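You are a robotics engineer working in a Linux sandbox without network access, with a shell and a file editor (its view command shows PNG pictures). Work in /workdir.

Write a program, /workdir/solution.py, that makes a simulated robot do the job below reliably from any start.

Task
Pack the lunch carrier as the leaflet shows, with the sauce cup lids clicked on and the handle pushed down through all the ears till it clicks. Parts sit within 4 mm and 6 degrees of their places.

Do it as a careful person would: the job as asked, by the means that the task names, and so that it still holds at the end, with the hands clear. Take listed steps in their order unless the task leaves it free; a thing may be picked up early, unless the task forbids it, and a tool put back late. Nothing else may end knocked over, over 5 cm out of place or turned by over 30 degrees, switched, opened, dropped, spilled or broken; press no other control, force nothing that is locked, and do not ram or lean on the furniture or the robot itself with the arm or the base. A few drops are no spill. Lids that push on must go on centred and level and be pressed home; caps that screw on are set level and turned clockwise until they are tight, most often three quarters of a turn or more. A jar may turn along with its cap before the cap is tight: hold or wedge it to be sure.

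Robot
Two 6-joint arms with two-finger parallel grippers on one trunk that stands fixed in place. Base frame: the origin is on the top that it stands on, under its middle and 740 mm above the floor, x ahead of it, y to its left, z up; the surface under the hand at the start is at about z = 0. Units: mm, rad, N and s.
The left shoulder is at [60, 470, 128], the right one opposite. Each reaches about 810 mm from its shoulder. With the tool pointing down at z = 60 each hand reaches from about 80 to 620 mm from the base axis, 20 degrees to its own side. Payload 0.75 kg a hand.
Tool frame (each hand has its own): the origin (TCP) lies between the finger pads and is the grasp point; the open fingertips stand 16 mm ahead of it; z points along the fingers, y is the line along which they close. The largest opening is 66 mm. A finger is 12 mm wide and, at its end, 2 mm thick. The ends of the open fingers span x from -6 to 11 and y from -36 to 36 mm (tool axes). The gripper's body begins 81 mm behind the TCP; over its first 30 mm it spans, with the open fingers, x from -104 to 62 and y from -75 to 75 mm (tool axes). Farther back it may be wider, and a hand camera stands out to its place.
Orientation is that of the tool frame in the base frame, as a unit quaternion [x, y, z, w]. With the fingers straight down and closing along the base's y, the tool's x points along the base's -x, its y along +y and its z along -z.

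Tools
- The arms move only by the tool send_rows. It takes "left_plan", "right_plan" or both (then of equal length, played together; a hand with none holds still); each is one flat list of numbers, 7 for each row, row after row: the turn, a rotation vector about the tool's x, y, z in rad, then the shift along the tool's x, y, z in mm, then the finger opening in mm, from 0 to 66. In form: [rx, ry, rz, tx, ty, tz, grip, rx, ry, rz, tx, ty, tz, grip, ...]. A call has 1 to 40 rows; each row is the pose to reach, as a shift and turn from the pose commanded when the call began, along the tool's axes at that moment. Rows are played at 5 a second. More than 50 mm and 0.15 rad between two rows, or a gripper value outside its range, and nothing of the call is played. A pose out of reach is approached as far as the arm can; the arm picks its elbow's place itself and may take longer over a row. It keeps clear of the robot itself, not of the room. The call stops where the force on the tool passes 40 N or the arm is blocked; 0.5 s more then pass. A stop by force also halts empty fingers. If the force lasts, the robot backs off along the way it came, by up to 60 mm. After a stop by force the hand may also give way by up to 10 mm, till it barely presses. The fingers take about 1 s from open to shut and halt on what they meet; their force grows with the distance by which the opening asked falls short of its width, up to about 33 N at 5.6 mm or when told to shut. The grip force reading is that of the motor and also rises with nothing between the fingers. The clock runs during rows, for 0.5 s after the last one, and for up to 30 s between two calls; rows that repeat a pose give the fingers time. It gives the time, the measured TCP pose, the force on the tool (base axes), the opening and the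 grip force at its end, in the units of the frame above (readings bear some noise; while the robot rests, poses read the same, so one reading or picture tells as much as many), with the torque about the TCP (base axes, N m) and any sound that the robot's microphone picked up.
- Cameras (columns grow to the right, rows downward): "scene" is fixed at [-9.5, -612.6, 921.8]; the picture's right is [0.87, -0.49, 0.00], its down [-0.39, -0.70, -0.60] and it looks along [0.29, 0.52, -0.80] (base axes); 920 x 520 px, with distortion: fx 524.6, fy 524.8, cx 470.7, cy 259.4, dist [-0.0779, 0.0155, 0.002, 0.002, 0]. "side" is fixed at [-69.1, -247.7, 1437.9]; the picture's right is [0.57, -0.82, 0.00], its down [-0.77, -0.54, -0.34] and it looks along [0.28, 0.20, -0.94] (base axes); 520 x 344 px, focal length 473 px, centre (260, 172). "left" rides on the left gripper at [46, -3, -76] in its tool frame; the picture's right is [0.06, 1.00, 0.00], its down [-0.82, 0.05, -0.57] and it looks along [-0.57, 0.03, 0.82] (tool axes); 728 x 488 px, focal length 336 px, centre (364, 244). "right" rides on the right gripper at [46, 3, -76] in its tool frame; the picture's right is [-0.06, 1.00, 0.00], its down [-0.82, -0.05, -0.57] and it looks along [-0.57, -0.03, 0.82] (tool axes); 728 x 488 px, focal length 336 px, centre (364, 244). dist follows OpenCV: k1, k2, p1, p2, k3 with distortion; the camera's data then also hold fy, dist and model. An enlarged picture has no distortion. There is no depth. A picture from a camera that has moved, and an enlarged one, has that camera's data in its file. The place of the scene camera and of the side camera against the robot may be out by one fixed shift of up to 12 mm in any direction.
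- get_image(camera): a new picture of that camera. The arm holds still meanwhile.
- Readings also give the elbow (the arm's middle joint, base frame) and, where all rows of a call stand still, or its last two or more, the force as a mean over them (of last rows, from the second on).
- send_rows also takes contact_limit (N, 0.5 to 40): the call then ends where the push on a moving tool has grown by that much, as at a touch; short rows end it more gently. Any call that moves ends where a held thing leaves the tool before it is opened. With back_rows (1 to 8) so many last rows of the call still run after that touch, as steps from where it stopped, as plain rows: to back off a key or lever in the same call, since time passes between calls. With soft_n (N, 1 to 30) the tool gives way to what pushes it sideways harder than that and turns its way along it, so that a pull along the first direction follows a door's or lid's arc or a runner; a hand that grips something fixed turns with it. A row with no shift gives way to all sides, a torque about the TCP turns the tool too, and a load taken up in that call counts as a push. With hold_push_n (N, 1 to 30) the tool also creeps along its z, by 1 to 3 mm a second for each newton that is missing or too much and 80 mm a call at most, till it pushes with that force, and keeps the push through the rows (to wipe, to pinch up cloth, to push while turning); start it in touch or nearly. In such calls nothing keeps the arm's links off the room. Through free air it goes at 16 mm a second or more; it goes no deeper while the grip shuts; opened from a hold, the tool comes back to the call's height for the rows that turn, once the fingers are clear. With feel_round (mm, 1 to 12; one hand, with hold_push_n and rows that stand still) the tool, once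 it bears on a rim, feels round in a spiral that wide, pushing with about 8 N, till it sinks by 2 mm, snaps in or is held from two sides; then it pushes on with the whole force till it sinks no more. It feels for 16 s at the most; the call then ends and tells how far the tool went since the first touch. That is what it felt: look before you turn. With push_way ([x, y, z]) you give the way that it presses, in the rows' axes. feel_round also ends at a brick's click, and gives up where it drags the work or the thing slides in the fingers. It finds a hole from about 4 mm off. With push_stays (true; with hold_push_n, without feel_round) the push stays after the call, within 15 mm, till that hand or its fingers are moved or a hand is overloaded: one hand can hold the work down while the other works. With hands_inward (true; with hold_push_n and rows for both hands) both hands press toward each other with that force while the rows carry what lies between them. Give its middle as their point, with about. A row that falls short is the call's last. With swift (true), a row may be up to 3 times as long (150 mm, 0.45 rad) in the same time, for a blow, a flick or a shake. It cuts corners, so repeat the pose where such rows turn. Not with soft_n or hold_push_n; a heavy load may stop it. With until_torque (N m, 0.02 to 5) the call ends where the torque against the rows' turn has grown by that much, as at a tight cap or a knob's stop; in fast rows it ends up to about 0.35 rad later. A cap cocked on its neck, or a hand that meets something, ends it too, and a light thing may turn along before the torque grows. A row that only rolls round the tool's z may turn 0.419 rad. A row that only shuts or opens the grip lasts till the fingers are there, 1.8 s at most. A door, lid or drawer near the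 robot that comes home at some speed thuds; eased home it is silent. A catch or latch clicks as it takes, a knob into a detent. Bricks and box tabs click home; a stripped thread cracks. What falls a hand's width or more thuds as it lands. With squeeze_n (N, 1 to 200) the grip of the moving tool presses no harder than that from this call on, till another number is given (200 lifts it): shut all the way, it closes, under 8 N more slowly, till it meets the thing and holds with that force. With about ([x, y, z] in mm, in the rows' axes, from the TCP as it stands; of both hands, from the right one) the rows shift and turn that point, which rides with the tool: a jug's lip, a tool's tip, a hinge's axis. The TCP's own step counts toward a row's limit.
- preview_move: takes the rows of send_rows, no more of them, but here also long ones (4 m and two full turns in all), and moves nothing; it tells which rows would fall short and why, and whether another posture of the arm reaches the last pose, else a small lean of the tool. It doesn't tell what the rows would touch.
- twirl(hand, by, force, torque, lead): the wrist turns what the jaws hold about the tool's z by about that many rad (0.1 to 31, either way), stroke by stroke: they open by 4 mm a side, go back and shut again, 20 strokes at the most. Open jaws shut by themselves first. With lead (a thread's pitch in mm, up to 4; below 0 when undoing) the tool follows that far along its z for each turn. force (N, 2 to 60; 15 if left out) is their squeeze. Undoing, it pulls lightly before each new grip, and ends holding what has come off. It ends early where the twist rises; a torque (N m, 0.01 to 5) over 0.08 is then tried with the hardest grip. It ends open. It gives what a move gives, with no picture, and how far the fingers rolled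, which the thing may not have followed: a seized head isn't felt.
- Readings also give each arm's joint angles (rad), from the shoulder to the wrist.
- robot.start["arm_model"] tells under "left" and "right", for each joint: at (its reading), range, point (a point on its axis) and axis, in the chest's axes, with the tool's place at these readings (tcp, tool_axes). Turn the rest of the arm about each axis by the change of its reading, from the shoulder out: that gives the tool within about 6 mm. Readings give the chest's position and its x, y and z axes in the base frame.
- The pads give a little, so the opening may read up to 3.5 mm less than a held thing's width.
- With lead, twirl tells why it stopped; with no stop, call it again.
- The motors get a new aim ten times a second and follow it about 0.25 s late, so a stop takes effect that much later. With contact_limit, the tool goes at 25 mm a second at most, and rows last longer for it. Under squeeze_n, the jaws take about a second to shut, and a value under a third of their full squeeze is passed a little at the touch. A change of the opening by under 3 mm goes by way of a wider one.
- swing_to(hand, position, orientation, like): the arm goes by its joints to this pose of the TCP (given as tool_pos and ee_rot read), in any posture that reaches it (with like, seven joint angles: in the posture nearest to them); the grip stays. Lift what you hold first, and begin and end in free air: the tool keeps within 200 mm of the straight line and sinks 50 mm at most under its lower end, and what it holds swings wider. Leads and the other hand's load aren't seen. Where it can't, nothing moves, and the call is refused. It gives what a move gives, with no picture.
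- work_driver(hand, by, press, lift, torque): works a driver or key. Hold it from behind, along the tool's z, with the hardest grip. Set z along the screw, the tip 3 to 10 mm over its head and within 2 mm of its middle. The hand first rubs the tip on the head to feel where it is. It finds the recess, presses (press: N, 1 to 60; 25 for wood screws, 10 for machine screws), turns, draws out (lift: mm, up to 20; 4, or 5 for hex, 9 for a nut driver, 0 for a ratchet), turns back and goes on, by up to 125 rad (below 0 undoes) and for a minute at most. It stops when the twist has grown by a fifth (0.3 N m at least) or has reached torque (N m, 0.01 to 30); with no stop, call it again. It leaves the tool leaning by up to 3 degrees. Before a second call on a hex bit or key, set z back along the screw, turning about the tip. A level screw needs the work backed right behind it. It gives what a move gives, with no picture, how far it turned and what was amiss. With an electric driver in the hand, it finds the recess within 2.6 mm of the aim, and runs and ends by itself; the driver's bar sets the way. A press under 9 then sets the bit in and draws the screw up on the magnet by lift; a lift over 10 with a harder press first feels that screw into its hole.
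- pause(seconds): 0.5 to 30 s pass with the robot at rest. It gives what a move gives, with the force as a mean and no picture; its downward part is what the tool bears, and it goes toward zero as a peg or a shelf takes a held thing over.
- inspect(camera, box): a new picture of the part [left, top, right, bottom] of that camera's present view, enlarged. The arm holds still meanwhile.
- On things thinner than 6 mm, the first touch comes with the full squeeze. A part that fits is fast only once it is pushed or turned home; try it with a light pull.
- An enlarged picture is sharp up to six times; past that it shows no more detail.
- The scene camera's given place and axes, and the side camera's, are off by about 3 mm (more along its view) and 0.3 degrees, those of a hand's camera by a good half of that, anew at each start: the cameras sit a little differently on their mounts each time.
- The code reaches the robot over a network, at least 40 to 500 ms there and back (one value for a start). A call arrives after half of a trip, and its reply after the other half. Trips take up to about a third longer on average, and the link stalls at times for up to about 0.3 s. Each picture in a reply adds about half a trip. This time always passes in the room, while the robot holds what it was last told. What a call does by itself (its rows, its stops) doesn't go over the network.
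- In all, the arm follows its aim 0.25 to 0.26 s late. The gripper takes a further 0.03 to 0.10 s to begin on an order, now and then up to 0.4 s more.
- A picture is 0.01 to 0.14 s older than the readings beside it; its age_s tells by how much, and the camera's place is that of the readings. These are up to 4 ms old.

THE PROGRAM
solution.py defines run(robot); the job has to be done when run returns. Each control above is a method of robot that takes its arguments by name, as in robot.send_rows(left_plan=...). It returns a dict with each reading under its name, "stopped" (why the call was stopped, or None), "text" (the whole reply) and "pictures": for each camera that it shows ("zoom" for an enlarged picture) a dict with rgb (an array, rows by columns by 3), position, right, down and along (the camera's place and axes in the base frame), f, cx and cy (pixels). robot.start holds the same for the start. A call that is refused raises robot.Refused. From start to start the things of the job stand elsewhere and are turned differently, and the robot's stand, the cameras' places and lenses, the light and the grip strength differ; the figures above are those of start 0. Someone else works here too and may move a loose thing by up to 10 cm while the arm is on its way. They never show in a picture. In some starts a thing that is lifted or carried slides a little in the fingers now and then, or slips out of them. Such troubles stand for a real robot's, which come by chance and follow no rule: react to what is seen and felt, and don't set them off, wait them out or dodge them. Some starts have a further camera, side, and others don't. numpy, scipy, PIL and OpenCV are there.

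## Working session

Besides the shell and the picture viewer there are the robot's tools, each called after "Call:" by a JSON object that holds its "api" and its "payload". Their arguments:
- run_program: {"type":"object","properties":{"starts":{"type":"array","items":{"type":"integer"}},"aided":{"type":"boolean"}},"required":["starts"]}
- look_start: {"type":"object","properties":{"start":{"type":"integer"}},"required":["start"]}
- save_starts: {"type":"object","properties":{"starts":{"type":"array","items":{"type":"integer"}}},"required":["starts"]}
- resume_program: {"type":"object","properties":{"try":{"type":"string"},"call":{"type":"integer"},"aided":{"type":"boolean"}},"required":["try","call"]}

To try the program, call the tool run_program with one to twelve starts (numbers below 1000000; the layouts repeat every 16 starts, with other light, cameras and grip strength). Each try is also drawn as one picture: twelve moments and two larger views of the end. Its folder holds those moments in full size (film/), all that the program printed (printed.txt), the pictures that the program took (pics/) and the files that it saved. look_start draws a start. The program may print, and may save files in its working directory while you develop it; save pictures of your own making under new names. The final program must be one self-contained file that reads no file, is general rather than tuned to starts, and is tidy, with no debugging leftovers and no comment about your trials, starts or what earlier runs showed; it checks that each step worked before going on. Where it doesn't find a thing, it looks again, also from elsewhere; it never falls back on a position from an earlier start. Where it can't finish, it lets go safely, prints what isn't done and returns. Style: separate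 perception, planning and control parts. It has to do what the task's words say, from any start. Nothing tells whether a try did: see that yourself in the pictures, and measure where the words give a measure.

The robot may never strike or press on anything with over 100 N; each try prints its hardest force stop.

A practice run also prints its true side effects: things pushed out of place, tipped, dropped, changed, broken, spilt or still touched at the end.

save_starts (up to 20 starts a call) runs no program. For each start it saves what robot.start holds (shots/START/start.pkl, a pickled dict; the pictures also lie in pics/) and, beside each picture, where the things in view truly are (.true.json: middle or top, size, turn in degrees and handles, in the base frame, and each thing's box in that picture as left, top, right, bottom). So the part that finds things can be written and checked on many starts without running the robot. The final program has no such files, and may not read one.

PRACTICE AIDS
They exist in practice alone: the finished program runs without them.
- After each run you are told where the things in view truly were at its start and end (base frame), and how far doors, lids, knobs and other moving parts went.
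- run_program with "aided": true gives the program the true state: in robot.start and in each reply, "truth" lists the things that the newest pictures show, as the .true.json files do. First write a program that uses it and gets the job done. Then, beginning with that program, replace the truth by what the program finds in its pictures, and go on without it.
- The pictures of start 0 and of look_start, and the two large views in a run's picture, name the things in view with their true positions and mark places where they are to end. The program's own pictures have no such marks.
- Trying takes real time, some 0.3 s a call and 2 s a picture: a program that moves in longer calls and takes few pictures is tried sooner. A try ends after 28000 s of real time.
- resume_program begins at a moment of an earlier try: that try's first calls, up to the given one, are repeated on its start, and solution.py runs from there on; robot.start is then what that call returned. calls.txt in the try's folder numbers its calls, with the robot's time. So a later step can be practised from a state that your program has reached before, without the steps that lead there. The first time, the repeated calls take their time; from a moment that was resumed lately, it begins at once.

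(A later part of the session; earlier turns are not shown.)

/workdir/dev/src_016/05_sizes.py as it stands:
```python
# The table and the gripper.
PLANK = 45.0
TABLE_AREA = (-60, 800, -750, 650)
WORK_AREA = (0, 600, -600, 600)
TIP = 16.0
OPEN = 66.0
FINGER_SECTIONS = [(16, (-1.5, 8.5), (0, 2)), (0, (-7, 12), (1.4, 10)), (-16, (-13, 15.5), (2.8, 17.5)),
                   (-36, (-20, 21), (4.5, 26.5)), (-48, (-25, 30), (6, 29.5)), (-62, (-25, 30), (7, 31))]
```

```bash
cd /workdir && cat src/00_head.py src/05_sizes.py src/10_geometry.py src/20_table.py
```

```text
"""Packs the lunch carrier in the leaflet's order with two soft, roughly calibrated arms.

The seams of the table top serve as a ruler: every hand picture is registered to them, which
calibrates the arms as they work. Each part is looked at before it is gripped, in the hand and
after it is set down, and a step is repeated where it did not work.

Parts: geometry, perception, planning, control, the job. Units: mm, rad, N.
"""
import copy

import cv2
import numpy as np
from scipy.optimize import fmin
from scipy.spatial.transform import Rotation

# The table and the robot.
PLANK = 45.0
TABLE_AREA = (-60, 800, -750, 650)
WORK_AREA = (0, 600, -600, 600)
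MAST = (0, 0, 60), (-190, 0, 600), 28.0
TIP = 16.0
OPEN = 66.0
FINGER_SECTIONS = [(16, (-1.5, 8.5), (0, 2)), (0, (-7, 12), (1.4, 10)), (-16, (-13, 15.5), (2.8, 17.5)),
                   (-36, (-20, 21), (4.5, 26.5)), (-48, (-25, 30), (6, 29.5)), (-62, (-25, 30), (7, 31))]


# ======================================================================================
# Geometry
# ======================================================================================

UP = np.array([0.0, 0.0, 1.0])


class Trouble(Exception):
    """A step did not work."""


def rot(vector):
    return Rotation.from_rotvec(vector).as_matrix()


def rotvec(matrix):
    return Rotation.from_matrix(matrix).as_rotvec()


def unit(v):
    return v / np.maximum(np.linalg.norm(v, axis=-1, keepdims=True), 1e-9)


def wrap(x, period=2 * np.pi):
    return (x + period / 2) % period - period / 2


def heading(angle):
    return np.stack([np.cos(angle), np.sin(angle), 0.0 * angle], -1)


def rod(a, b, radius, count=12):
    """Points on two level circles round the ends of a rod."""
    circle = radius * heading(np.linspace(0, 2 * np.pi, count, endpoint=False))
    return np.vstack([a + circle, b + circle])


class Pose:
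    """A rigid transform."""

    def __init__(self, p=(0, 0, 0), R=np.eye(3)):
        self.p = np.array(p, float)
        self.R = np.array(R, float)

    @staticmethod
    def flat(p, yaw=0.0):
        return Pose(p, rot(UP * yaw))

    def __matmul__(self, other):
        if isinstance(other, Pose):
            return Pose(self.p + self.R @ other.p, self.R @ other.R)
        return np.asarray(other, float) @ self.R.T + self.p

    @property
    def inv(self):
        return Pose(-self.p @ self.R, self.R.T)

    @property
    def yaw(self):
        return np.arctan2(self.R[1, 0], self.R[0, 0])

    @property
    def tilt(self):
        return np.arccos(np.clip(self.R[2, 2], -1, 1))

    def raised(self, height):
        return Pose(self.p + UP * height, self.R)

    def backed(self, distance):
        return self @ Pose(-UP * distance)

    def turned(self, angle):
        return Pose(self.p, self.R @ rot(UP * angle))

    def moved(self, twist):
        """Shifted by twist[:3] and turned about its own origin by twist[3:], in world axes."""
        return Pose(self.p + twist[:3], rot(twist[3:]) @ self.R)

    def twist_to(self, other):
        return np.r_[other.p - self.p, rotvec(other.R @ self.R.T)]


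def pointing(p, yaw, lean=0.0, toward=None):
    """A tool pose with the fingers down and the camera facing yaw; the fingers lean toward a heading."""
    toward = yaw if toward is None else toward
    return Pose(p, rot(heading(toward - np.pi / 2) * lean) @ rot(UP * yaw) @ np.diag([-1.0, 1.0, -1.0]))


def gap(a, b):
    """Distance of two poses seen from above."""
    return float(np.hypot(*(a.p - b.p)[:2]))


def robust_solve(residuals, x, prior, scales):
    """Least squares that ignores outliers; prior is the information matrix about x = 0.

    Gives the solution and the information that the residuals hold about it."""
    x = np.array(x, float)
    for scale in scales:
        r = residuals(x)
        J = np.stack([(residuals(x + d) - r) / 1e-5 for d in 1e-5 * np.eye(len(x))], 1)
        weighted = J.T / (scale * (1 + (r / scale) ** 2 / 4)) ** 2
        info = weighted @ J
        x -= np.linalg.solve(info + prior, weighted @ r + prior @ x)
    return x, info


class Chain:
    """The nominal kinematics of one arm."""

    JOINTS = [0, 1, 3, 4, 5, 6]

    def __init__(self, model, chest):
        self.at = np.array(model["at"])[self.JOINTS]
        self.limits = np.array(model["range"])[self.JOINTS]
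        self.points = np.array(model["point"])[self.JOINTS] + chest
        self.axes = unit(np.array(model["axis"])[self.JOINTS])
        self.home = Pose(np.add(model["tcp"], chest), rot(rotvec(np.transpose(model["tool_axes"]))))
        self.shoulder = self.points[1]

    def frames(self, q):
        """The tool's pose, and a point and the direction of each joint's axis."""
        link, points, axes = Pose(), [], []
        for point, axis, turn in zip(self.points, self.axes, rot(self.axes * (q - self.at)[:, None])):
            points.append(link @ point)
            axes.append(link.R @ axis)
            link = link @ Pose(point - turn @ point, turn)
        return link @ self.home, np.array(points), np.array(axes)

    def tool(self, q):
        return self.frames(q)[0]

    def jacobian(self, q):
        tool, points, axes = self.frames(q)
        return tool, np.vstack([np.cross(axes, tool.p - points).T, axes.T])

    def weight_torques(self, q):
        """Rough torques of the arm's own weight in N m."""
        tool, points, axes = self.frames(q)
        centres = np.array([points[0], 0.3 * points[1] + 0.7 * points[2], (points[2] + points[3]) / 2,
                            (points[3] + points[4]) / 2, tool @ (0, 0, -160), tool @ (-10, 0, -100)])
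        newtons = np.triu(np.tile([0.0, 7.8, 3.1, 4.0, 1.2, 5.9], (6, 1)))
        levers = newtons @ centres - newtons.sum(1)[:, None] * points
        return (axes * np.cross(UP, levers)).sum(1) / 1000

    def solve(self, pose, q):
        """Joint angles near q that reach the pose, or None."""
        q = np.array(q, float)
        for _ in range(25):
            tool, J = self.jacobian(q)
            step = np.linalg.lstsq(J, tool.twist_to(pose), rcond=None)[0]
            size = np.abs(step).max()
            q += step * min(1.0, 0.5 / max(size, 1e-9))
            if size < 1e-4:
                return q
        return None

    def posture(self, pose):
        """Joint angles with the elbow up and the wrist unflipped that reach the pose, or None."""
        wrist = pose @ (self.home.inv @ self.points[4]) - self.shoulder
        if np.linalg.norm(wrist) > np.linalg.norm(np.diff(self.points[[1, 2, 4]], axis=0), axis=1).sum() - 8:
            return None
        at_home = self.points[4] - self.shoulder
        swing = np.arctan2(wrist[1], wrist[0]) - np.arctan2(at_home[1], at_home[0])
        q = np.array([self.at[0] + swing * self.axes[0, 2], 0.0, 1.7, 0.0, 1.3, 0.0])
        tool, _, axes = self.frames(q)
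        q[5] = np.arctan2(axes[5] @ np.cross(tool.R[:, 0], pose.R[:, 0]), tool.R[:, 0] @ pose.R[:, 0])
        q = self.solve(pose, q)
        return None if q is None or self.margin(wrap(q)) < 0.05 else wrap(q)

    def margin(self, q):
        return min((q - self.limits[:, 0]).min(), (self.limits[:, 1] - q).min())


class Calibration:
    """Where an arm's tool and camera truly are, learnt from registered pictures.

    Unknowns, six each: joint offsets, joint sag, the camera's mount and the arm's foot."""

    SPREAD = np.r_[0.015, 0.015, 0.015, 0.05, 0.05, 0.05, 1e-6, 0.001, 0.001, 0.01, 0.01, 0.01,
                   1.7, 1.7, 1.7, 0.005, 0.005, 0.005, 10, 10, 4, 0.008, 0.008, 0.008]
    NOISE = np.diag(np.r_[[0.2] * 3, [0.0008] * 3] ** 2)

    def __init__(self, chain, mount):
        self.chain = chain
        self.given_mount = mount
        self.x = np.zeros(24)
        self.covariance = np.diag(self.SPREAD ** 2)
        self.fixes = []

    def _foot(self, x):
        return Pose(self.chain.points[0]).moved(x[18:]) @ Pose(-self.chain.points[0])

    def _bend(self, q, x):
        return x[:6] + x[6:12] * self.chain.weight_torques(q)

    def mount(self, x=None):
        return self.given_mount.moved((self.x if x is None else x)[12:18])

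    def tool(self, q, x=None):
        x = self.x if x is None else x
        return self._foot(x) @ self.chain.tool(q + self._bend(q, x))

    def joints(self, pose, near=None):
        """The joint readings at which the tool truly has this pose, or None."""
        local = self._foot(self.x).inv @ pose
        q = self.chain.posture(local) if near is None else self.chain.solve(local, near + self.x[:6])
        return None if q is None else q - self._bend(q - self._bend(q - self.x[:6], self.x), self.x)

    def _camera_and_slope(self, q):
        camera = self.tool(q) @ self.mount()
        tried = [self.x + d for d in np.diag(self.SPREAD * 1e-3)]
        slope = np.stack([camera.twist_to(self.tool(q, x) @ self.mount(x)) for x in tried], 1)
        return camera, slope / (self.SPREAD * 1e-3)

    def expect_camera(self, q):
        """The camera's pose and its covariance."""
        camera, slope = self._camera_and_slope(q)
        return camera, slope @ self.covariance @ slope.T + 4 * self.NOISE

    def learn(self, q, camera, covariance):
        """Takes in that the camera was seen at this pose while the joints read q."""
        self.fixes.append({"q": q, "camera": camera, "info": np.linalg.inv(covariance + self.NOISE)})
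        early = len(self.fixes) <= 8
        for _ in range(2 if early else 1):
            for fix in self.fixes if early else self.fixes[-1:]:
                expected, fix["slope"] = self._camera_and_slope(fix["q"])
                fix["value"] = expected.twist_to(fix["camera"]) + fix["slope"] @ self.x
            weights = np.ones(len(self.fixes))
            for _ in range(4):
                info, pull = np.diag(self.SPREAD ** -2.0), np.zeros(24)
                for weight, fix in zip(weights, self.fixes):
                    gain = weight * fix["slope"].T @ fix["info"]
                    info += gain @ fix["slope"]
                    pull += gain @ fix["value"]
                self.covariance = np.linalg.inv(info)
                self.x = self.covariance @ pull
                misses = [fix["value"] - fix["slope"] @ self.x for fix in self.fixes]
                weights = [1 / (1 + m @ fix["info"] @ m / 25) for m, fix in zip(misses, self.fixes)]


# ======================================================================================
# Perception: pictures and the table
# ======================================================================================

def ramp(x, zero, one):
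    return np.clip((x - zero) / (one - zero), 0, 1)


def finger_points(opening):
    """Corners of both fingers in the tool frame, as an array [finger, point, axis]."""
    one = np.array([(x, opening / 2 + y, z) for z, xs, ys in FINGER_SECTIONS for x in xs for y in ys])
    return np.stack([one, one * (1, -1, 1)])


class View:
    """A picture with its camera's pose."""

    def __init__(self, picture):
        self.rgb = np.asarray(picture["rgb"])
        self.size = np.array(self.rgb.shape[1::-1])
        self.focal = np.array([picture["f"], picture.get("fy", picture["f"])], float)
        self.centre = np.array([picture["cx"], picture["cy"]]) - 0.5
        axes = np.stack([picture["right"], picture["down"], picture["along"]], 1)
        self.pose = Pose(picture["position"], rot(rotvec(axes)))
        self.free = np.ones(self.rgb.shape[:2], np.uint8)
        self.wood = self.screen = None
        self.tones = {}

    def within(self, frame):
        """The same picture with its camera's pose told in another frame."""
        other = copy.copy(self)
        other.pose = frame.inv @ self.pose
        return other

    def into(self, tin):
        """The same picture for a look at what lies in a tin, whose walls hide some of it."""
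        other, camera = copy.copy(self), tin.pose.inv @ self.pose
        other.screen = lambda before_camera: tin.shape.hides(camera @ before_camera, camera.p)
        return other

    def project(self, points):
        local = self.pose.inv @ points
        return self.centre + self.focal * local[..., :2] / np.maximum(local[..., 2:], 0.1)

    def read(self, image, pixels):
        """The image's values at a 2-D array of pixels, and which of these are in sight."""
        pixels = pixels.astype(np.float32)
        return (cv2.remap(image, pixels, None, cv2.INTER_LINEAR, borderMode=cv2.BORDER_REPLICATE),
                cv2.remap(self.free, pixels, None, cv2.INTER_NEAREST) > 0)

    def hide(self, points, border=5):
        """Marks what lies behind a convex body as out of sight."""
        hull = cv2.convexHull(np.clip(self.project(points), -9000, 9000).astype(np.int32))
        cv2.fillConvexPoly(self.free, hull, 0)
        cv2.polylines(self.free, [hull], True, 0, 2 * border)

    def hide_fingers(self, tool, opening):
        for finger in tool @ finger_points(opening):
            for i in range(0, len(finger) - 4, 4):
                self.hide(finger[i:i + 8])

    def box_around(self, points):
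        """The part of the picture that shows these points, for an enlargement."""
        pixels = np.clip(self.project(points), 0, self.size)
        low, high = pixels.min(0), pixels.max(0)
        half = self.size / 2 * np.clip(((high - low) / self.size).max(), 1 / 6, 0.9)
        middle = np.clip((low + high) / 2, half, self.size - half)
        return [int(v) for v in np.r_[middle - half, middle + half]]


def meet_level(camera, directions, z=0.0):
    rays = directions @ camera.R.T
    return camera.p + rays * (z - camera.p[2]) / np.minimum(rays[..., 2:], -1e-3)


def level_grid(area, z, step):
    """Points [x index, y index, axis] that cover area = (x0, x1, y0, y1) at a height."""
    x, y = np.meshgrid(np.arange(area[0], area[1], step), np.arange(area[2], area[3], step), indexing="ij")
    return np.stack([x, y, np.full(x.shape, float(z))], -1)


def top_view(view, image, area, z, step, coarsest):
    """The image as seen from straight above, where a pixel spans less than coarsest mm.

    Gives the grid, the values and where they are valid, or None if nothing is in sight."""
    def sample(grid):
        values, seen = view.read(image, view.project(grid))
        span = ((grid - view.pose.p) ** 2).sum(-1) / max(view.pose.p[2] - z, 1.0) / view.focal[0]
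        return grid, values, seen & (span < coarsest)

    grid, _, seen = sample(level_grid(area, z, 10.0))
    if seen.sum() < 9:
        return None
    low, high = grid[seen].min(0) - 10, grid[seen].max(0) + 10
    return sample(level_grid((low[0], high[0], low[1], high[1]), z, step))


def find_seams(view):
    """Camera rays to the dark lines along and across the planks; also notes the wood's colour."""
    nothing = [np.zeros((0, 3))] * 2
    top = top_view(view, cv2.GaussianBlur(view.rgb.astype(np.float32), (0, 0), 0.6), TABLE_AREA, 0, 1.0, 3.5)
    if top is None:
        return nothing
    grid, image, seen = top
    log = np.log(image + 8)
    smooth = cv2.GaussianBlur(log, (0, 0), 1.5)
    warm, yellow = smooth[..., 0] - smooth[..., 1], smooth[..., 1] - smooth[..., 2]
    brown = seen & (warm > 0.27) & (warm < 0.7) & (yellow > 0.35) & (yellow < 1.35) & (image[..., 0] > 45)
    if brown.sum() < 1500:
        return nothing
    wood = view.wood = np.median(smooth[brown], 0)
    bare = (seen & (abs(warm - wood[0] + wood[1]) < 0.13) & (abs(yellow - wood[1] + wood[2]) < 0.35)
            & (smooth[..., 0] > wood[0] - 0.9))
    bare = cv2.erode(bare.astype(np.uint8), np.ones((9, 9), np.uint8), borderValue=0) > 0
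    grey = cv2.GaussianBlur(log[..., :2].mean(-1), (0, 0), 1.4)
    rays = []
    for axis, blur in enumerate([(3, 0.1), (0.1, 3)]):
        line = cv2.GaussianBlur(grey, (0, 0), sigmaX=blur[0], sigmaY=blur[1])
        curve = np.roll(line, 1, axis) + np.roll(line, -1, axis) - 2 * line
        depth = np.minimum(np.roll(line, 4, axis), np.roll(line, -4, axis)) - line
        after, before = np.roll(curve, -1, axis), np.roll(curve, 1, axis)
        peak = bare & (curve > after) & (curve >= before) & (depth > 0.045)
        points = grid[peak]
        points[:, axis] += 0.5 * (after - before)[peak] / (2 * curve - after - before)[peak]
        rays.append(unit(view.pose.inv @ points))
    return rays


def thinned(rows, count):
    return rows[np.linspace(0, len(rows) - 1, count).astype(int)] if len(rows) > count else rows


def off_nearest(x, marks):
    if len(marks) == 0:
        return np.full(x.shape, 1e3)
    return x - marks[np.abs(x[..., None] - marks).argmin(-1)]


class Table:
    """The seams between the planks, mapped from enlarged pictures of one fixed camera."""

    def __init__(self, views):
        rays = [find_seams(view) for view in views]
        along, across = (np.vstack([r[i] for r in rays]) for i in (0, 1))
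        if len(along) < 500:
            raise Trouble("the seams of the table are not to be seen")
        given = views[0].pose
        middle = np.array([300.0, 0.0, 0.0])
        few = thinned(along, 4000)

        def camera(x):
            return Pose(middle + rot(x[2:]) @ (given.p - middle) * (1 + x[1]), rot(x[2:]) @ given.R)

        def rhythm(x):
            return np.exp(2j * np.pi * meet_level(camera(x), few)[:, 0] / PLANK).mean()

        tried = np.arange(-0.05, 0.051, 0.005)
        x = max((np.array([0, scale, 0, 0, yaw]) for scale in tried for yaw in tried), key=lambda x: abs(rhythm(x)))
        x[0] = np.angle(rhythm(x)) * PLANK / (2 * np.pi)
        x, _ = robust_solve(lambda x: wrap(meet_level(camera(x), few)[:, 0] - x[0], PLANK), x,
                            1e-6 * np.eye(5), [3, 3, 2, 1, 1, 1])
        self.camera = camera(x)
        self.wood = np.median([view.wood for view in views if view.wood is not None], 0)
        for view in views:
            view.pose, view.wood = self.camera, self.wood
        self.seams = x[0] + PLANK * np.arange(-3, 20)
        xs = meet_level(self.camera, along)[:, 0]
        for i, seam in enumerate(self.seams):
            near = xs[abs(xs - seam) < 1.5]
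            if len(near) > 60:
                self.seams[i] = np.median(near)
        self.ends, self.end_planks = np.zeros(0), []
        self._add_ends(meet_level(self.camera, across))

    def _add_ends(self, points):
        """Notes the rows of plank ends among these points, and which planks end there."""
        for _ in range(12):
            points = points[abs(off_nearest(points[:, 1], self.ends)) > 6]
            if len(points) < 50:
                return
            ys = np.sort(points[:, 1])
            y = ys[np.argmax(np.searchsorted(ys, ys + 0.7) - np.searchsorted(ys, ys - 0.7))]
            row = abs(points[:, 1] - y) < 0.9
            planks = np.flatnonzero(np.bincount(np.searchsorted(self.seams, points[row, 0])) > 22)
            if len(planks) >= 2 and np.ptp(planks) >= 2:
                self.ends = np.r_[self.ends, np.median(points[row, 1])]
                self.end_planks.append(planks)
            points = points[~row]

    def _search(self, start, along, across, covariance):
        """A coarse camera pose for an arm that is not calibrated yet."""
        steps = np.radians(np.arange(-10, 10.1, 1.25))
        turns = np.stack(np.meshgrid(steps, steps, steps), -1).reshape(-1, 3)
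        shifts = turns @ np.linalg.solve(covariance[3:, 3:], covariance[3:, :3])
        rays = np.einsum("nij,kj->nki", rot(turns), thinned(along, 250) @ start.R.T)
        reach = -rays[..., 0] / rays[..., 2]
        prior, best = np.linalg.inv(covariance + np.diag(np.r_[[9.0] * 3, [1e-4] * 3])), (-np.inf, None)
        for dz in (-16, -8, 0, 8, 16):
            places = start.p + shifts + UP * dz
            rhythm = np.exp(2j * np.pi * (places[:, :1] + reach * places[:, 2:] - self.seams[10]) / PLANK).mean(1)
            twists = np.c_[places - start.p, turns]
            twists[:, 0] -= np.angle(rhythm) * PLANK / (2 * np.pi)
            scores = abs(rhythm) - 0.002 * ((twists @ prior) * twists).sum(1)
            if scores.max() > best[0]:
                best = scores.max(), twists[scores.argmax()]
        x, _ = robust_solve(lambda x: self._misses(start.moved(x), along, across[:0]), best[1], prior,
                            [3, 3, 2, 1, 0.5, 0.3])
        points = meet_level(start.moved(x), across)

        def support(shift):
            planks = np.searchsorted(self.seams, points[:, 0] + shift[0])
            hits = sum(((abs(points[:, 1] + shift[1] - y) < 1.2) * (0.3 + np.isin(planks, there))).sum()
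                       for y, there in zip(self.ends, self.end_planks))
            return hits - 1.5 * (x + shift) @ prior @ (x + shift)

        return x + max((np.array([dx, dy, 0, 0, 0, 0]) for dx in (-PLANK, 0, PLANK)
                        for dy in np.arange(-45.0, 45.0)), key=support)

    def _misses(self, camera, along, across):
        points = meet_level(camera, np.vstack([along, across]))
        misses = np.r_[off_nearest(points[:len(along), 0], self.seams), off_nearest(points[len(along):, 1], self.ends)]
        return misses / np.hypot(1, ((points - camera.p) ** 2).sum(1) / camera.p[2] / 480)

    def register(self, view, covariance):
        """Corrects the view's pose by the seams in it. Gives its new covariance, or None."""
        start = view.pose
        along, across = find_seams(view)
        if len(along) < 200:
            return None
        along, across = thinned(along, 700), thinned(across, 200)
        unsure = np.trace(covariance[3:, 3:]) > 0.012 ** 2 or np.trace(covariance[:3, :3]) > 4 ** 2
        for coarse in [True] if unsure else [False, True]:
            x = self._search(start, along, across, covariance) if coarse else np.zeros(6)
            loose = np.linalg.inv(9 * covariance)
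            x, info = robust_solve(lambda x: self._misses(start.moved(x), along, across), x, loose,
                                   [2, 2, 1, 1, 0.5, 0.3, 0.2, 0.15, 0.15])
            if np.mean(abs(self._misses(start.moved(x), along, across[:0])) < 0.3) > 0.55:
                view.pose = start.moved(x)
                return np.linalg.inv(info / 10 + loose)
        return None
```

```bash
cd /workdir && cat src/30_parts.py
```

```text
# ======================================================================================
# Perception: the parts
# ======================================================================================

def tone(view, name):
    """One of the picture's features as an image with values of about 0 to 1."""
    if name not in view.tones:
        r, g, b = cv2.split(cv2.GaussianBlur(view.rgb.astype(np.float32), (0, 0), 0.7) + 8)
        wr, wg, wb = np.exp(view.wood)

        def redder():
            return (r - g) / np.maximum(r - b, 0.3 * (wr - wb)) - (wr - wg) / (wr - wb)

        def slopes():
            return [cv2.Sobel(np.log(c + 25), cv2.CV_32F, dx, 1 - dx) for c in (r, g, b) for dx in (0, 1)]

        view.tones[name] = {
            "contrast": lambda: np.log1p(2 * np.linalg.norm(slopes(), axis=0)),
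            "light": lambda: g / wg,
            "steel": lambda: b / wg,
            "navy": lambda: ramp(b / r, 0.65, 1.0) * ramp(g / wg, 1.1, 0.75),
            "pale": lambda: ramp(abs(np.log(r / b)), 0.7, 0.4) * ramp(g / wg, 0.6, 0.9),
            "red": lambda: ramp((r - 1.7 * g + 0.7 * b) / r, 0.3, 0.7) * ramp(b / r, 0.75, 0.6),
            "teal": lambda: ramp((g - r) / wg, 0.1, 0.6),
            "yellow": lambda: ramp(redder(), -0.12, -0.2) * ramp(b / g, 0.6, 0.4),
            "rosewood": lambda: ramp(redder(), 0.03, 0.11) * ramp(redder(), 0.38, 0.3) * ramp(b / r, 0.75, 0.6),
            "warm": lambda: ramp(b / r, 0.8, 0.4),
            "crust": lambda: ramp((r + 2 * g - 3 * b) / (wr + 2 * wg - 3 * wb), 0.95, 1.6),
        }[name]().astype(np.float32)
    return view.tones[name]


class Edge:
    """A stretch of a part's outline: a thin line of a tone, or the border of an area of it.

    The tone lies to the left of the tangents; a border is shifted to the right by swell."""

    def __init__(self, points, tangents, name, line=0.0, swell=0.0, least=0.15):
        self.points, self.tangents = points, np.broadcast_to(tangents, points.shape)
        self.name, self.line, self.swell, self.least = name, line, swell, least

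    @staticmethod
    def circle(radius, z, name, count=90, **more):
        angles = np.linspace(0, 2 * np.pi, count, endpoint=False)
        return Edge(radius * heading(angles) + z * UP, heading(angles + np.pi / 2), name, **more)

    @staticmethod
    def strokes(ends, name, count=6, **more):
        ends = np.array(ends, float)
        points = np.linspace(ends[:, 0], ends[:, 1], count, axis=1).reshape(-1, 3)
        return Edge(points, np.repeat(unit(ends[:, 1] - ends[:, 0]), count, 0), name, **more)

    @staticmethod
    def silhouette(body, eye, name, count=70, **more):
        """The outline of a convex cloud of points as seen from the eye."""
        along = unit(body.mean(0) - eye)
        right = unit(np.cross(along, (0.6, 0.8, 0.01)))
        flat = (body - eye) @ np.c_[right, np.cross(right, along)] / ((body - eye) @ along)[:, None]
        corners = cv2.convexHull((1000 * flat).astype(np.float32), returnPoints=False)[:, 0]
        corners = np.r_[corners, corners[0]]
        run = np.r_[0, np.cumsum(np.linalg.norm(np.diff(flat[corners], axis=0), axis=1))]
        at = np.interp(np.linspace(0, run[-1], count, endpoint=False), run, np.arange(len(run)))
        sides = np.diff(body[corners], axis=0)[at.astype(int)]
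        return Edge(body[corners[at.astype(int)]] + sides * (at % 1)[:, None], unit(sides), name, **more)

    def only(self, keep):
        return Edge(self.points[keep], self.tangents[keep], self.name, self.line, self.swell, self.least)

    def match(self, pose, view, reach):
        """Looks for the edge within reach mm of its expected place.

        Gives rows of (part point, normal and offset of the plane it was seen in), scaled by their
        precision, and how many points were in sight."""
        world = pose @ self.points
        ahead = (view.pose.inv @ world)[:, 2] > 20
        if not ahead.any():
            return np.zeros((0, 7)), 0
        world, tangents = world[ahead], self.tangents[ahead] @ pose.R.T
        rays = world - view.pose.p
        distance = np.linalg.norm(rays, axis=1, keepdims=True)
        across = unit(np.cross(rays, tangents))
        pixel = float(np.median(distance)) / view.focal[0]
        step = max(pixel / 2, 0.1)
        side = int(round(max(self.line + pixel, 1.3 * pixel, 0.5) / step))
        offsets = step * np.arange(-int(reach / step) - side - 1, int(reach / step) + side + 2)
        probes = world[:, None] + across[:, None] * (offsets + self.swell)[:, None]
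        values, seen = view.read(tone(view, self.name), view.project(probes))
        values = cv2.blur(values, (side // 2 * 2 + 1, 1))
        before, middle, after = values[:, :-2 * side], values[:, side:-side], values[:, 2 * side:]
        response = middle - (before + after) / 2 - abs(before - after) / 3 if self.line else before - after
        offsets = offsets[side:-side]
        best = 1 + (response * (1 - 0.4 * (offsets / offsets[-1]) ** 2))[:, 1:-1].argmax(1)
        low, top, high = (response[np.arange(len(best)), best + i] for i in (-1, 0, 1))
        found = offsets[best] + step * np.clip(0.5 * (high - low) / np.maximum(2 * top - low - high, 1e-6), -1, 1)
        normals = unit(np.cross(rays + across * found[:, None], tangents))
        planes = np.c_[normals, normals @ view.pose.p] / np.hypot(0.15 + distance / 2500, 0.3 * pixel)
        seen = (seen & ~view.screen(view.pose.inv @ probes) if view.screen else seen).all(1)
        good = seen & (top > self.least) & (abs(found) < reach)
        return np.c_[self.points[ahead], planes][good], int(seen.sum())


def fit_outline(shape, pose, views, spread, reaches=(5.0, 2.5, 1.5)):
    """Fits a shape's outline to the pictures; spread is the doubt about its pose, as a twist.

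    Gives the pose, the share of the outline in sight that agrees with it, and the pose's covariance."""
    prior, x = np.diag(np.array(spread, float) ** -2.0), np.zeros(6)
    for reach in reaches:
        now = pose.moved(x)
        matches = [edge.match(now, view, reach) for view in views for edge in shape.outline(now.inv @ view.pose.p)]
        matches = [(rows, count) for rows, count in matches if count]
        if sum(len(rows) for rows, _ in matches) < 12:
            return pose, 0.0, np.linalg.inv(prior)
        rows = np.vstack([rows for rows, _ in matches])

        def misses(x):
            return (pose.moved(x) @ rows[:, :3] * rows[:, 3:6]).sum(1) - rows[:, 6]

        x, info = robust_solve(misses, x, 4 * prior, [2 * reach, reach, reach / 1.5, reach / 1.5])
    share = (abs(misses(x)) < 2.5).sum() / sum(count for _, count in matches)
    return pose.moved(x), share, np.linalg.inv(info / 4 + prior)


class Map:
    """Pictures laid over each other as seen from above, at the height of a part's telling feature."""

    def __init__(self, views, area, z, step):
        self.step = step
        self.grid = level_grid(np.add(area, (-70, 70, -70, 70)), z, step).astype(np.float32)
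        self.layers = []
        for view in views:
            pixels = view.project(self.grid).astype(np.float32)
            span = ((self.grid - view.pose.p) ** 2).sum(-1) / max(view.pose.p[2] - z, 1.0) / view.focal[0]
            weight = view.read(view.free, pixels)[1] * ramp(span, 1.8 + step, 1.2).astype(np.float32)
            self.layers.append((view, pixels, weight))
        self.weight = sum(weight for _, _, weight in self.layers)
        self.seen = (self.weight > 0.1).astype(np.float32)

    def tone(self, name, prepare=lambda image: image):
        total = sum(weight * prepare(view.read(tone(view, name), pixels)[0]) for view, pixels, weight in self.layers)
        return total / (self.weight + 0.03 * min(len(self.layers), 12))

    def offsets(self, reach):
        steps = self.step * np.arange(-int(reach / self.step) - 1, int(reach / self.step) + 2)
        return np.meshgrid(steps, steps, indexing="ij")

    def mean(self, image, mask, least=0.55):
        """The image's mean under a sliding mask, lessened where little of the mask is in sight."""
        kernel = (mask / mask.sum()).astype(np.float32)
        total, seen = (cv2.filter2D(a, -1, kernel, borderType=cv2.BORDER_CONSTANT) for a in (image * self.seen, self.seen))
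        return total / np.maximum(seen, least)

    def ring(self, image, inner, outer, least=0.55):
        radius = np.hypot(*self.offsets(outer))
        return self.mean(image, (radius >= inner) & (radius <= outer), least)

    def bar(self, image, length, width, border):
        """How well a bar of this size stands out at its best turn, and that turn."""
        x, y = self.offsets(np.hypot(length, width) / 2 + 3 * border)
        turns, scores = np.radians(np.arange(0, 180, 12)), []
        for turn in turns:
            out = np.maximum(abs(x * np.cos(turn) + y * np.sin(turn)) - length / 2,
                             abs(y * np.cos(turn) - x * np.sin(turn)) - width / 2)
            scores.append(self.mean(image, out < 0, 0.8) - self.mean(image, abs(out - 1.5 * border) < border / 2, 0.3))
        return np.max(scores, 0), turns[np.argmax(scores, 0)]


def widened(image):
    return cv2.dilate(image, cv2.getStructuringElement(cv2.MORPH_CROSS, (3, 3)))


def thin_lines(image):
    lines = cv2.morphologyEx(image, cv2.MORPH_TOPHAT, cv2.getStructuringElement(cv2.MORPH_ELLIPSE, (7, 7)))
    return widened(ramp(lines, 0.08, 0.25))


def spindle(stations, z, flatness=1.0):
    """Points on a round body along the x axis; stations are (x, radius) for one half of it."""
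    angles = np.linspace(0, 2 * np.pi, 32, endpoint=False)
    return np.array([(sign * x, radius * np.cos(a), z + flatness * radius * np.sin(a))
                     for x, radius in stations for sign in (-1, 1) for a in angles])


class Shape:
    """What a kind of part looks like. Its origin is the middle of its foot.

    score() tells where a map at the height level, with cells step mm wide, shows it (above least);
    outline() gives the edges that a camera sees from a place in the part's own frame."""

    step, least = 2.0, 0.4
    round = clicks = False
    foot = 0.0
    play_in_hand = (3, 1.0, 3, 0.04, 0.08, 0.02)

    def hull(self):
        return rod(0 * UP, self.height * UP, self.radius)

    def columns(self):
        """Upright cylinders that enclose the part, as rows of x, y, top and radius."""
        return np.array([[0, 0, self.height, self.radius]])

    def feet(self):
        """The points that have to be over their places when the part is set down."""
        return np.outer([0] if self.round else [-1, 1], (self.radius, 0, 0))

    def like_turns(self):
        """Turns about the upright that leave it as it is."""
        return np.radians(np.arange(0, 360, 15 if self.round else 180))

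    def fit(self, pose, views, *how):
        return fit_outline(self, pose, views, *how)

    def turn(self, pose, views):
        return pose

    def rest(self, pose, views):
        return pose


class Tin(Shape):
    """A tin; its x axis runs through the ears."""

    radius, height, level, least = 62.0, 52.0, 51.0, 0.3
    RIM, BEAD, FLOOR, PITCH, DIVIDER, EAR = 59.25, 1.75, 7.0, 46.3, 36.5, 42.0

    def __init__(self, colour, divided=True):
        self.colour, self.divided = colour, divided

    def score(self, chart):
        navy = chart.tone("navy", widened)
        rim = chart.ring(navy, 58, 60.5, 0.45) - chart.ring(navy, 49, 53, 0.2)
        return rim * ramp(chart.ring(chart.tone("pale"), 50, 55, 0.2), 0.2, 0.5), None

    def columns(self):
        return np.array([[0, 0, self.height, self.radius], [60, 0, self.EAR, 14], [-60, 0, self.EAR, 14]])

    def _clear_of_wall(self, points, eye):
        on_rim = points + (eye - points) * (self.level - points[..., 2:]) / (eye[2] - points[..., 2:])
        return np.linalg.norm(on_rim[..., :2], axis=-1)

    def hides(self, points, eye):
        """Which points in the tin lie behind its wall or its divider."""
        way = points[..., 1] / (points[..., 1] - eye[1] + 1e-9)
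        behind = (way > 0) & (way < 1) & (points[..., 2] + way * (eye[2] - points[..., 2]) < self.DIVIDER + 1)
        return behind | (points[..., 2] < self.level) & (self._clear_of_wall(points, eye) > 56.5)

    def marks(self, eye):
        """The edges that tell how the tin is turned."""
        bars = [[(68.6, -8, self.EAR), (68.6, 8, self.EAR)]] + [[(62.5, y, self.EAR), (66.5, y, self.EAR)] for y in (-10.2, 10.2)]
        ears = Edge.strokes(np.vstack([bars, np.multiply(bars, (-1, -1, 1))]), "steel", line=1.0, least=0.08)
        edges = [ears.only(self._clear_of_wall(ears.points, eye) > 62.5)]
        if self.divided:
            wall = Edge.strokes([[(-53, 0, self.DIVIDER), (53, 0, self.DIVIDER)]], "light", 40, line=1.0, least=0.03)
            edges.append(wall.only(self._clear_of_wall(wall.points, eye) < 55))
        return edges

    def outline(self, eye):
        return [Edge.circle(self.RIM, 50.9, "light", swell=-self.BEAD)] + self.marks(eye)

    def turn(self, pose, views):
        """The pose turned about the tin's axis to where its marks show best."""
        def strength(turned, view):
            total = 0.0
            for edge in self.marks(turned.inv @ view.pose.p):
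                if len(edge.points):
                    sides = edge.points[:, None] + np.cross(edge.tangents, UP)[:, None] * np.array([[-3], [0], [3]])
                    values, seen = view.read(tone(view, edge.name), view.project(turned @ sides))
                    lines = values[:, 1] - 0.75 * values[:, ::2].max(1) - 0.25 * values[:, ::2].min(1)
                    total += (np.clip(lines, -0.05, 0.2) * seen.all(1)).sum()
            return total

        tried = [pose.turned(turn) for turn in np.radians(np.arange(-90, 90, 1.5))]
        return max(tried, key=lambda turned: sum(strength(turned, view) for view in views))

    def likeness(self, pose, views):
        """How much of the wall in sight has this tin's colour."""
        total, count = 0.0, 1
        for view in views:
            wall, eye = Edge.circle(59, 26, self.colour).points, pose.inv @ view.pose.p
            wall = wall[((eye - wall)[:, :2] * wall[:, :2]).sum(1) > 59 * 0.25 * eye[2]]
            if len(wall):
                values, seen = view.read(tone(view, self.colour), view.project(pose @ wall)[None])
                total, count = total + values[seen].sum(), count + seen.sum()
        return total / count


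class UpturnedCup(Shape):
    """A cup on its mouth. Its steel shows only where it mirrors the ceiling."""

    radius, height, level, step, least, round = 22.0, 31.0, 31.0, 1.0, 0.45, True
    WALL = 21.0
    BODY = rod(0 * UP, height * UP, WALL, 32)

    def score(self, chart):
        pale = chart.tone("pale")
        return chart.ring(pale, 0, 13, 0.7) - chart.ring(pale, 29, 35, 0.2), None

    def sheen(self, eye, rays):
        """How bright the cup is along rays from the eye."""
        hits = eye + rays * (self.height - eye[2]) / rays[:, 2:]
        return ramp(np.hypot(*hits[:, :2].T), 20.3, 18.3)

    def fit(self, pose, views, *how):
        """Fits the pattern of brightness, whose borders are too soft for an outline."""
        patches = []
        for view in views:
            points = Pose(pose.p + self.WALL * UP, view.pose.R) @ level_grid((-34, 35, -34, 35), 0, 2.0)
            values, seen = view.read(tone(view, "steel"), view.project(points))
            if seen.mean() > 0.6 and (view.pose.inv @ pose.p)[2] > 50:
                patches.append((view.pose.p, unit(points[seen] - view.pose.p), unit(values[seen] - values[seen].mean())))

        def placed(x):
            return pose.moved(np.array([x[0], x[1], 0, 0, 0, x[2] / self.WALL]))

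        def likeness(x):
            local = placed(x).inv
            sheens = [(self.sheen(local @ eye, rays @ local.R.T), values) for eye, rays, values in patches]
            likes = [max(unit(sheen - sheen.mean()) @ values, 0) ** 4 for sheen, values in sheens]
            return sum(sorted(likes)[-4:]) / len(views[:4])

        x = fmin(lambda x: -likeness(x), np.zeros(3), xtol=0.1, ftol=0.01, disp=False, initial_simplex=5 * np.eye(4, 3))
        return placed(x), likeness(x), np.zeros((6, 6))


class LyingCup(UpturnedCup):
    """A cup on its side; its x axis points out of its mouth."""

    radius, height, level, round = 27.0, 43.0, 40.0, False
    END = 15.5
    BODY = spindle([(END, 21.0)], 21.0)

    def like_turns(self):
        return [0.0]

    def sheen(self, eye, rays):
        eye = eye - self.WALL * UP
        a, b = (rays[:, 1:] ** 2).sum(1), rays[:, 1:] @ eye[1:]
        inside = b ** 2 - a * (eye[1:] @ eye[1:] - self.WALL ** 2)
        hits = eye - rays * ((b + np.sqrt(np.maximum(inside, 0))) / a)[:, None]
        normals = unit(hits * (0, 1, 1))
        mirrored = rays[:, 2] - 2 * (rays * normals).sum(1) * normals[:, 2]
        return ramp(inside / a, 0, 50) * ramp(abs(hits[:, 0]) - self.END, 1, -1) * ramp(mirrored, -0.8, 0.3)

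    def _mouth(self, pose, view):
        """Above zero if the front end looks open: mottled from ahead, grey from above. The bottom is plain brown."""
        end = level_grid((-12, 13, -12, 13), self.END, 1.0)[..., [2, 0, 1]] + self.WALL * UP
        light, warm = (view.read(tone(view, name), view.project(pose @ end))[0] for name in ("light", "warm"))
        facing = unit(pose.inv @ view.pose.p - end[12, 12])[0]
        if facing > 0.5:
            return ramp(np.log(light * light[::-1, ::-1]).std(), 0.07, 0.15) - 0.5
        return (0.12 < facing < 0.35) * (ramp(warm.mean(), 1.0, 0.4) - 0.5)

    def turn(self, pose, views):
        pose = max((self.fit(pose.turned(turn), views) for turn in np.arange(0, 3.1, 0.63)), key=lambda fit: fit[1])[0]
        views = [view for view in views if self.fit(pose, [view])[1] > 0.1]
        return max((pose, pose.turned(np.pi)), key=lambda turned: sum(self._mouth(turned, view) for view in views))


class Cup(Shape):
    radius, height, level, step, round = 22.0, 31.0, 31.0, 1.0, True

    def score(self, chart):
        lines = chart.tone("steel", thin_lines)
        return chart.ring(lines, 20.7, 21.9, 0.7) - 1.5 * chart.ring(lines, 0, 16, 0.2), None

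    def outline(self, eye):
        return [Edge.circle(21.3, self.height, "steel", 60, line=0.7, least=0.08)]


class PackedCup(Cup):
    def score(self, chart):
        warm = chart.tone("warm") - chart.tone("red")
        return chart.ring(warm, 0, 19, 0.7) - chart.ring(warm, 22, 26, 0.2), None

    def outline(self, eye):
        return [Edge.circle(20.5, self.height, "warm", 60)]


class CupLid(Shape):
    radius, height, level, least, round, clicks = 25.0, 11.5, 7.0, 0.3, True, True
    SEAT = 23.0

    def score(self, chart):
        red = chart.tone("red")
        return chart.ring(red, 0, 23, 0.7) - chart.ring(red, 29, 36, 0.2), None

    def outline(self, eye):
        top, foot = (Edge.circle(self.radius, z, "red", 60) for z in (self.height - 0.5, 0.5))
        facing = top.points[:, :2] @ eye[:2] > self.radius ** 2
        shiny = unit(eye - foot.points)[:, 2] > 0.88
        return [top.only(~facing), foot.only(facing & ~shiny)]


class TinLid(Shape):
    radius, height, level, round = 61.0, 34.0, 10.0, True

    def score(self, chart):
        teal = chart.tone("teal")
        return chart.ring(teal, 25, 57) - chart.ring(teal, 63, 70, 0.2), None

    def outline(self, eye):
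        return [Edge.circle(59.0, 7.3, "teal")]


class Roll(Shape):
    """A spring roll; its x axis runs along it."""

    radius, height, level = 38.0, 25.0, 14.0
    play_in_hand = (3, 0.2, 2, 1e-4, 0.05, 0.003)
    TONE, DISH = "crust", 4.0
    BODY = spindle([(10, 15), (31, 14.8), (35.5, 13), (38, 6)], 12.5, 25 / 30)

    def columns(self):
        return np.array([[x, 0, self.height, 17] for x in (-24, 0, 24)])

    def score(self, chart):
        return chart.bar(chart.tone(self.TONE), 68, 22, 8)

    def outline(self, eye):
        return [Edge.silhouette(self.BODY, eye, self.TONE)]

    def rest(self, pose, views):
        """The pose at the height of what the roll lies on: the pale dish or the table."""
        beside = pose @ Edge.strokes([[(-25, y, 0), (25, y, 0)] for y in (-28, 28)], "").points
        reads = [view.read(tone(view, "pale"), view.project(beside)[None]) for view in views]
        pale = sum(values[seen].sum() for values, seen in reads) > 0.3 * sum(seen.sum() for _, seen in reads)
        return pose.raised(self.DISH * pale - pose.p[2])


class RollOnEdge(Roll):
    height, level = 30.0, 17.0
    BODY = (Roll.BODY - 12.5 * UP)[:, [0, 2, 1]] + 15 * UP


class PackedRoll(Roll):
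    TONE = "warm"
    BODY = spindle([(10, 15), (31, 14.8), (36, 12.5)], 12.5, 25 / 30)
    rest = Shape.rest


class Handle(Shape):
    """The carrier's handle; its origin lies between the tips of its legs and its x axis runs through them."""

    radius, height, level, least, foot, clicks = 66.0, 194.0, 184.5, 0.35, 10.0, True
    SEAT = 19.0
    GRIP = spindle([(0, 9.5), (25, 9.2), (52, 7.5)], level)

    LEGS = np.array([[(x + dx, sign * y, z) for y, z in ((2, 0), (7, 15), (7, 184)) for sign in (-1, 1)
                      for dx in (-1.25, 1.25)] for x in (-64.75, 64.75)])
    BAR = np.array([(x, y, z) for x in (-63.5, 63.5) for y in (-7, 7) for z in (153.5, 156)])

    def hull(self):
        return np.array([(x, y, z) for x in (-66, 66) for y in (-7, 7) for z in (0, 100, self.height)], float)

    def columns(self):
        return np.array([[x, 0, self.height, 16] for x in np.linspace(-56, 56, 6)])

    def score(self, chart):
        return chart.bar(chart.tone("rosewood"), 104, 15, 8)

    def outline(self, eye):
        return [Edge.silhouette(self.GRIP, eye, "rosewood")]


class WholeHandle(Handle):
    """The handle with its legs, which mirror their surroundings and show only by their edges."""

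    def steel(self, eye):
        return [Edge.silhouette(body, eye, "contrast", 90, line=0.5, least=0.1) for body in (*self.LEGS, self.BAR)]

    def outline(self, eye):
        return super().outline(eye) + self.steel(eye)

    def swing(self, pose, views):
        """The pose swung about the grip to where the legs show best."""
        pivot = UP * self.level
        swings = rot(np.radians([(x, y, 0) for x in np.arange(-12, 12.1, 0.3) for y in np.arange(-6, 6.1, 0.2)]))
        score = 0.0
        for view in views:
            points = np.vstack([edge.points for edge in self.steel(pose.inv @ view.pose.p)[:2]])
            swung = pose @ ((points - pivot) @ swings.transpose(0, 2, 1) + pivot)
            values, seen = view.read(tone(view, "contrast"), view.project(swung))
            score += (np.minimum(values, 1.0) * seen).sum(1)
        return pose @ Pose(pivot, swings[np.argmax(score)]) @ Pose(-pivot)


UPSETS = {Cup: (LyingCup(), UpturnedCup()), Roll: (RollOnEdge(),)}


def candidates(shape, views, area=WORK_AREA, foot=0.0):
    """Poses at which the pictures show the shape, each with its score, the likeliest first."""
    chart = Map(views, area, foot + shape.level, shape.step)
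    score, turns = shape.score(chart)
    x, y = chart.grid[..., 0], chart.grid[..., 1]
    score = score * ((x > area[0]) & (x < area[1]) & (y > area[2]) & (y < area[3]))
    found = []
    while score.max() > shape.least:
        at = np.unravel_index(score.argmax(), score.shape)
        found.append((score[at], Pose.flat((x[at], y[at], foot), 0.0 if turns is None else turns[at])))
        score = score * (np.hypot(x - x[at], y - y[at]) > shape.radius)
    return found
```

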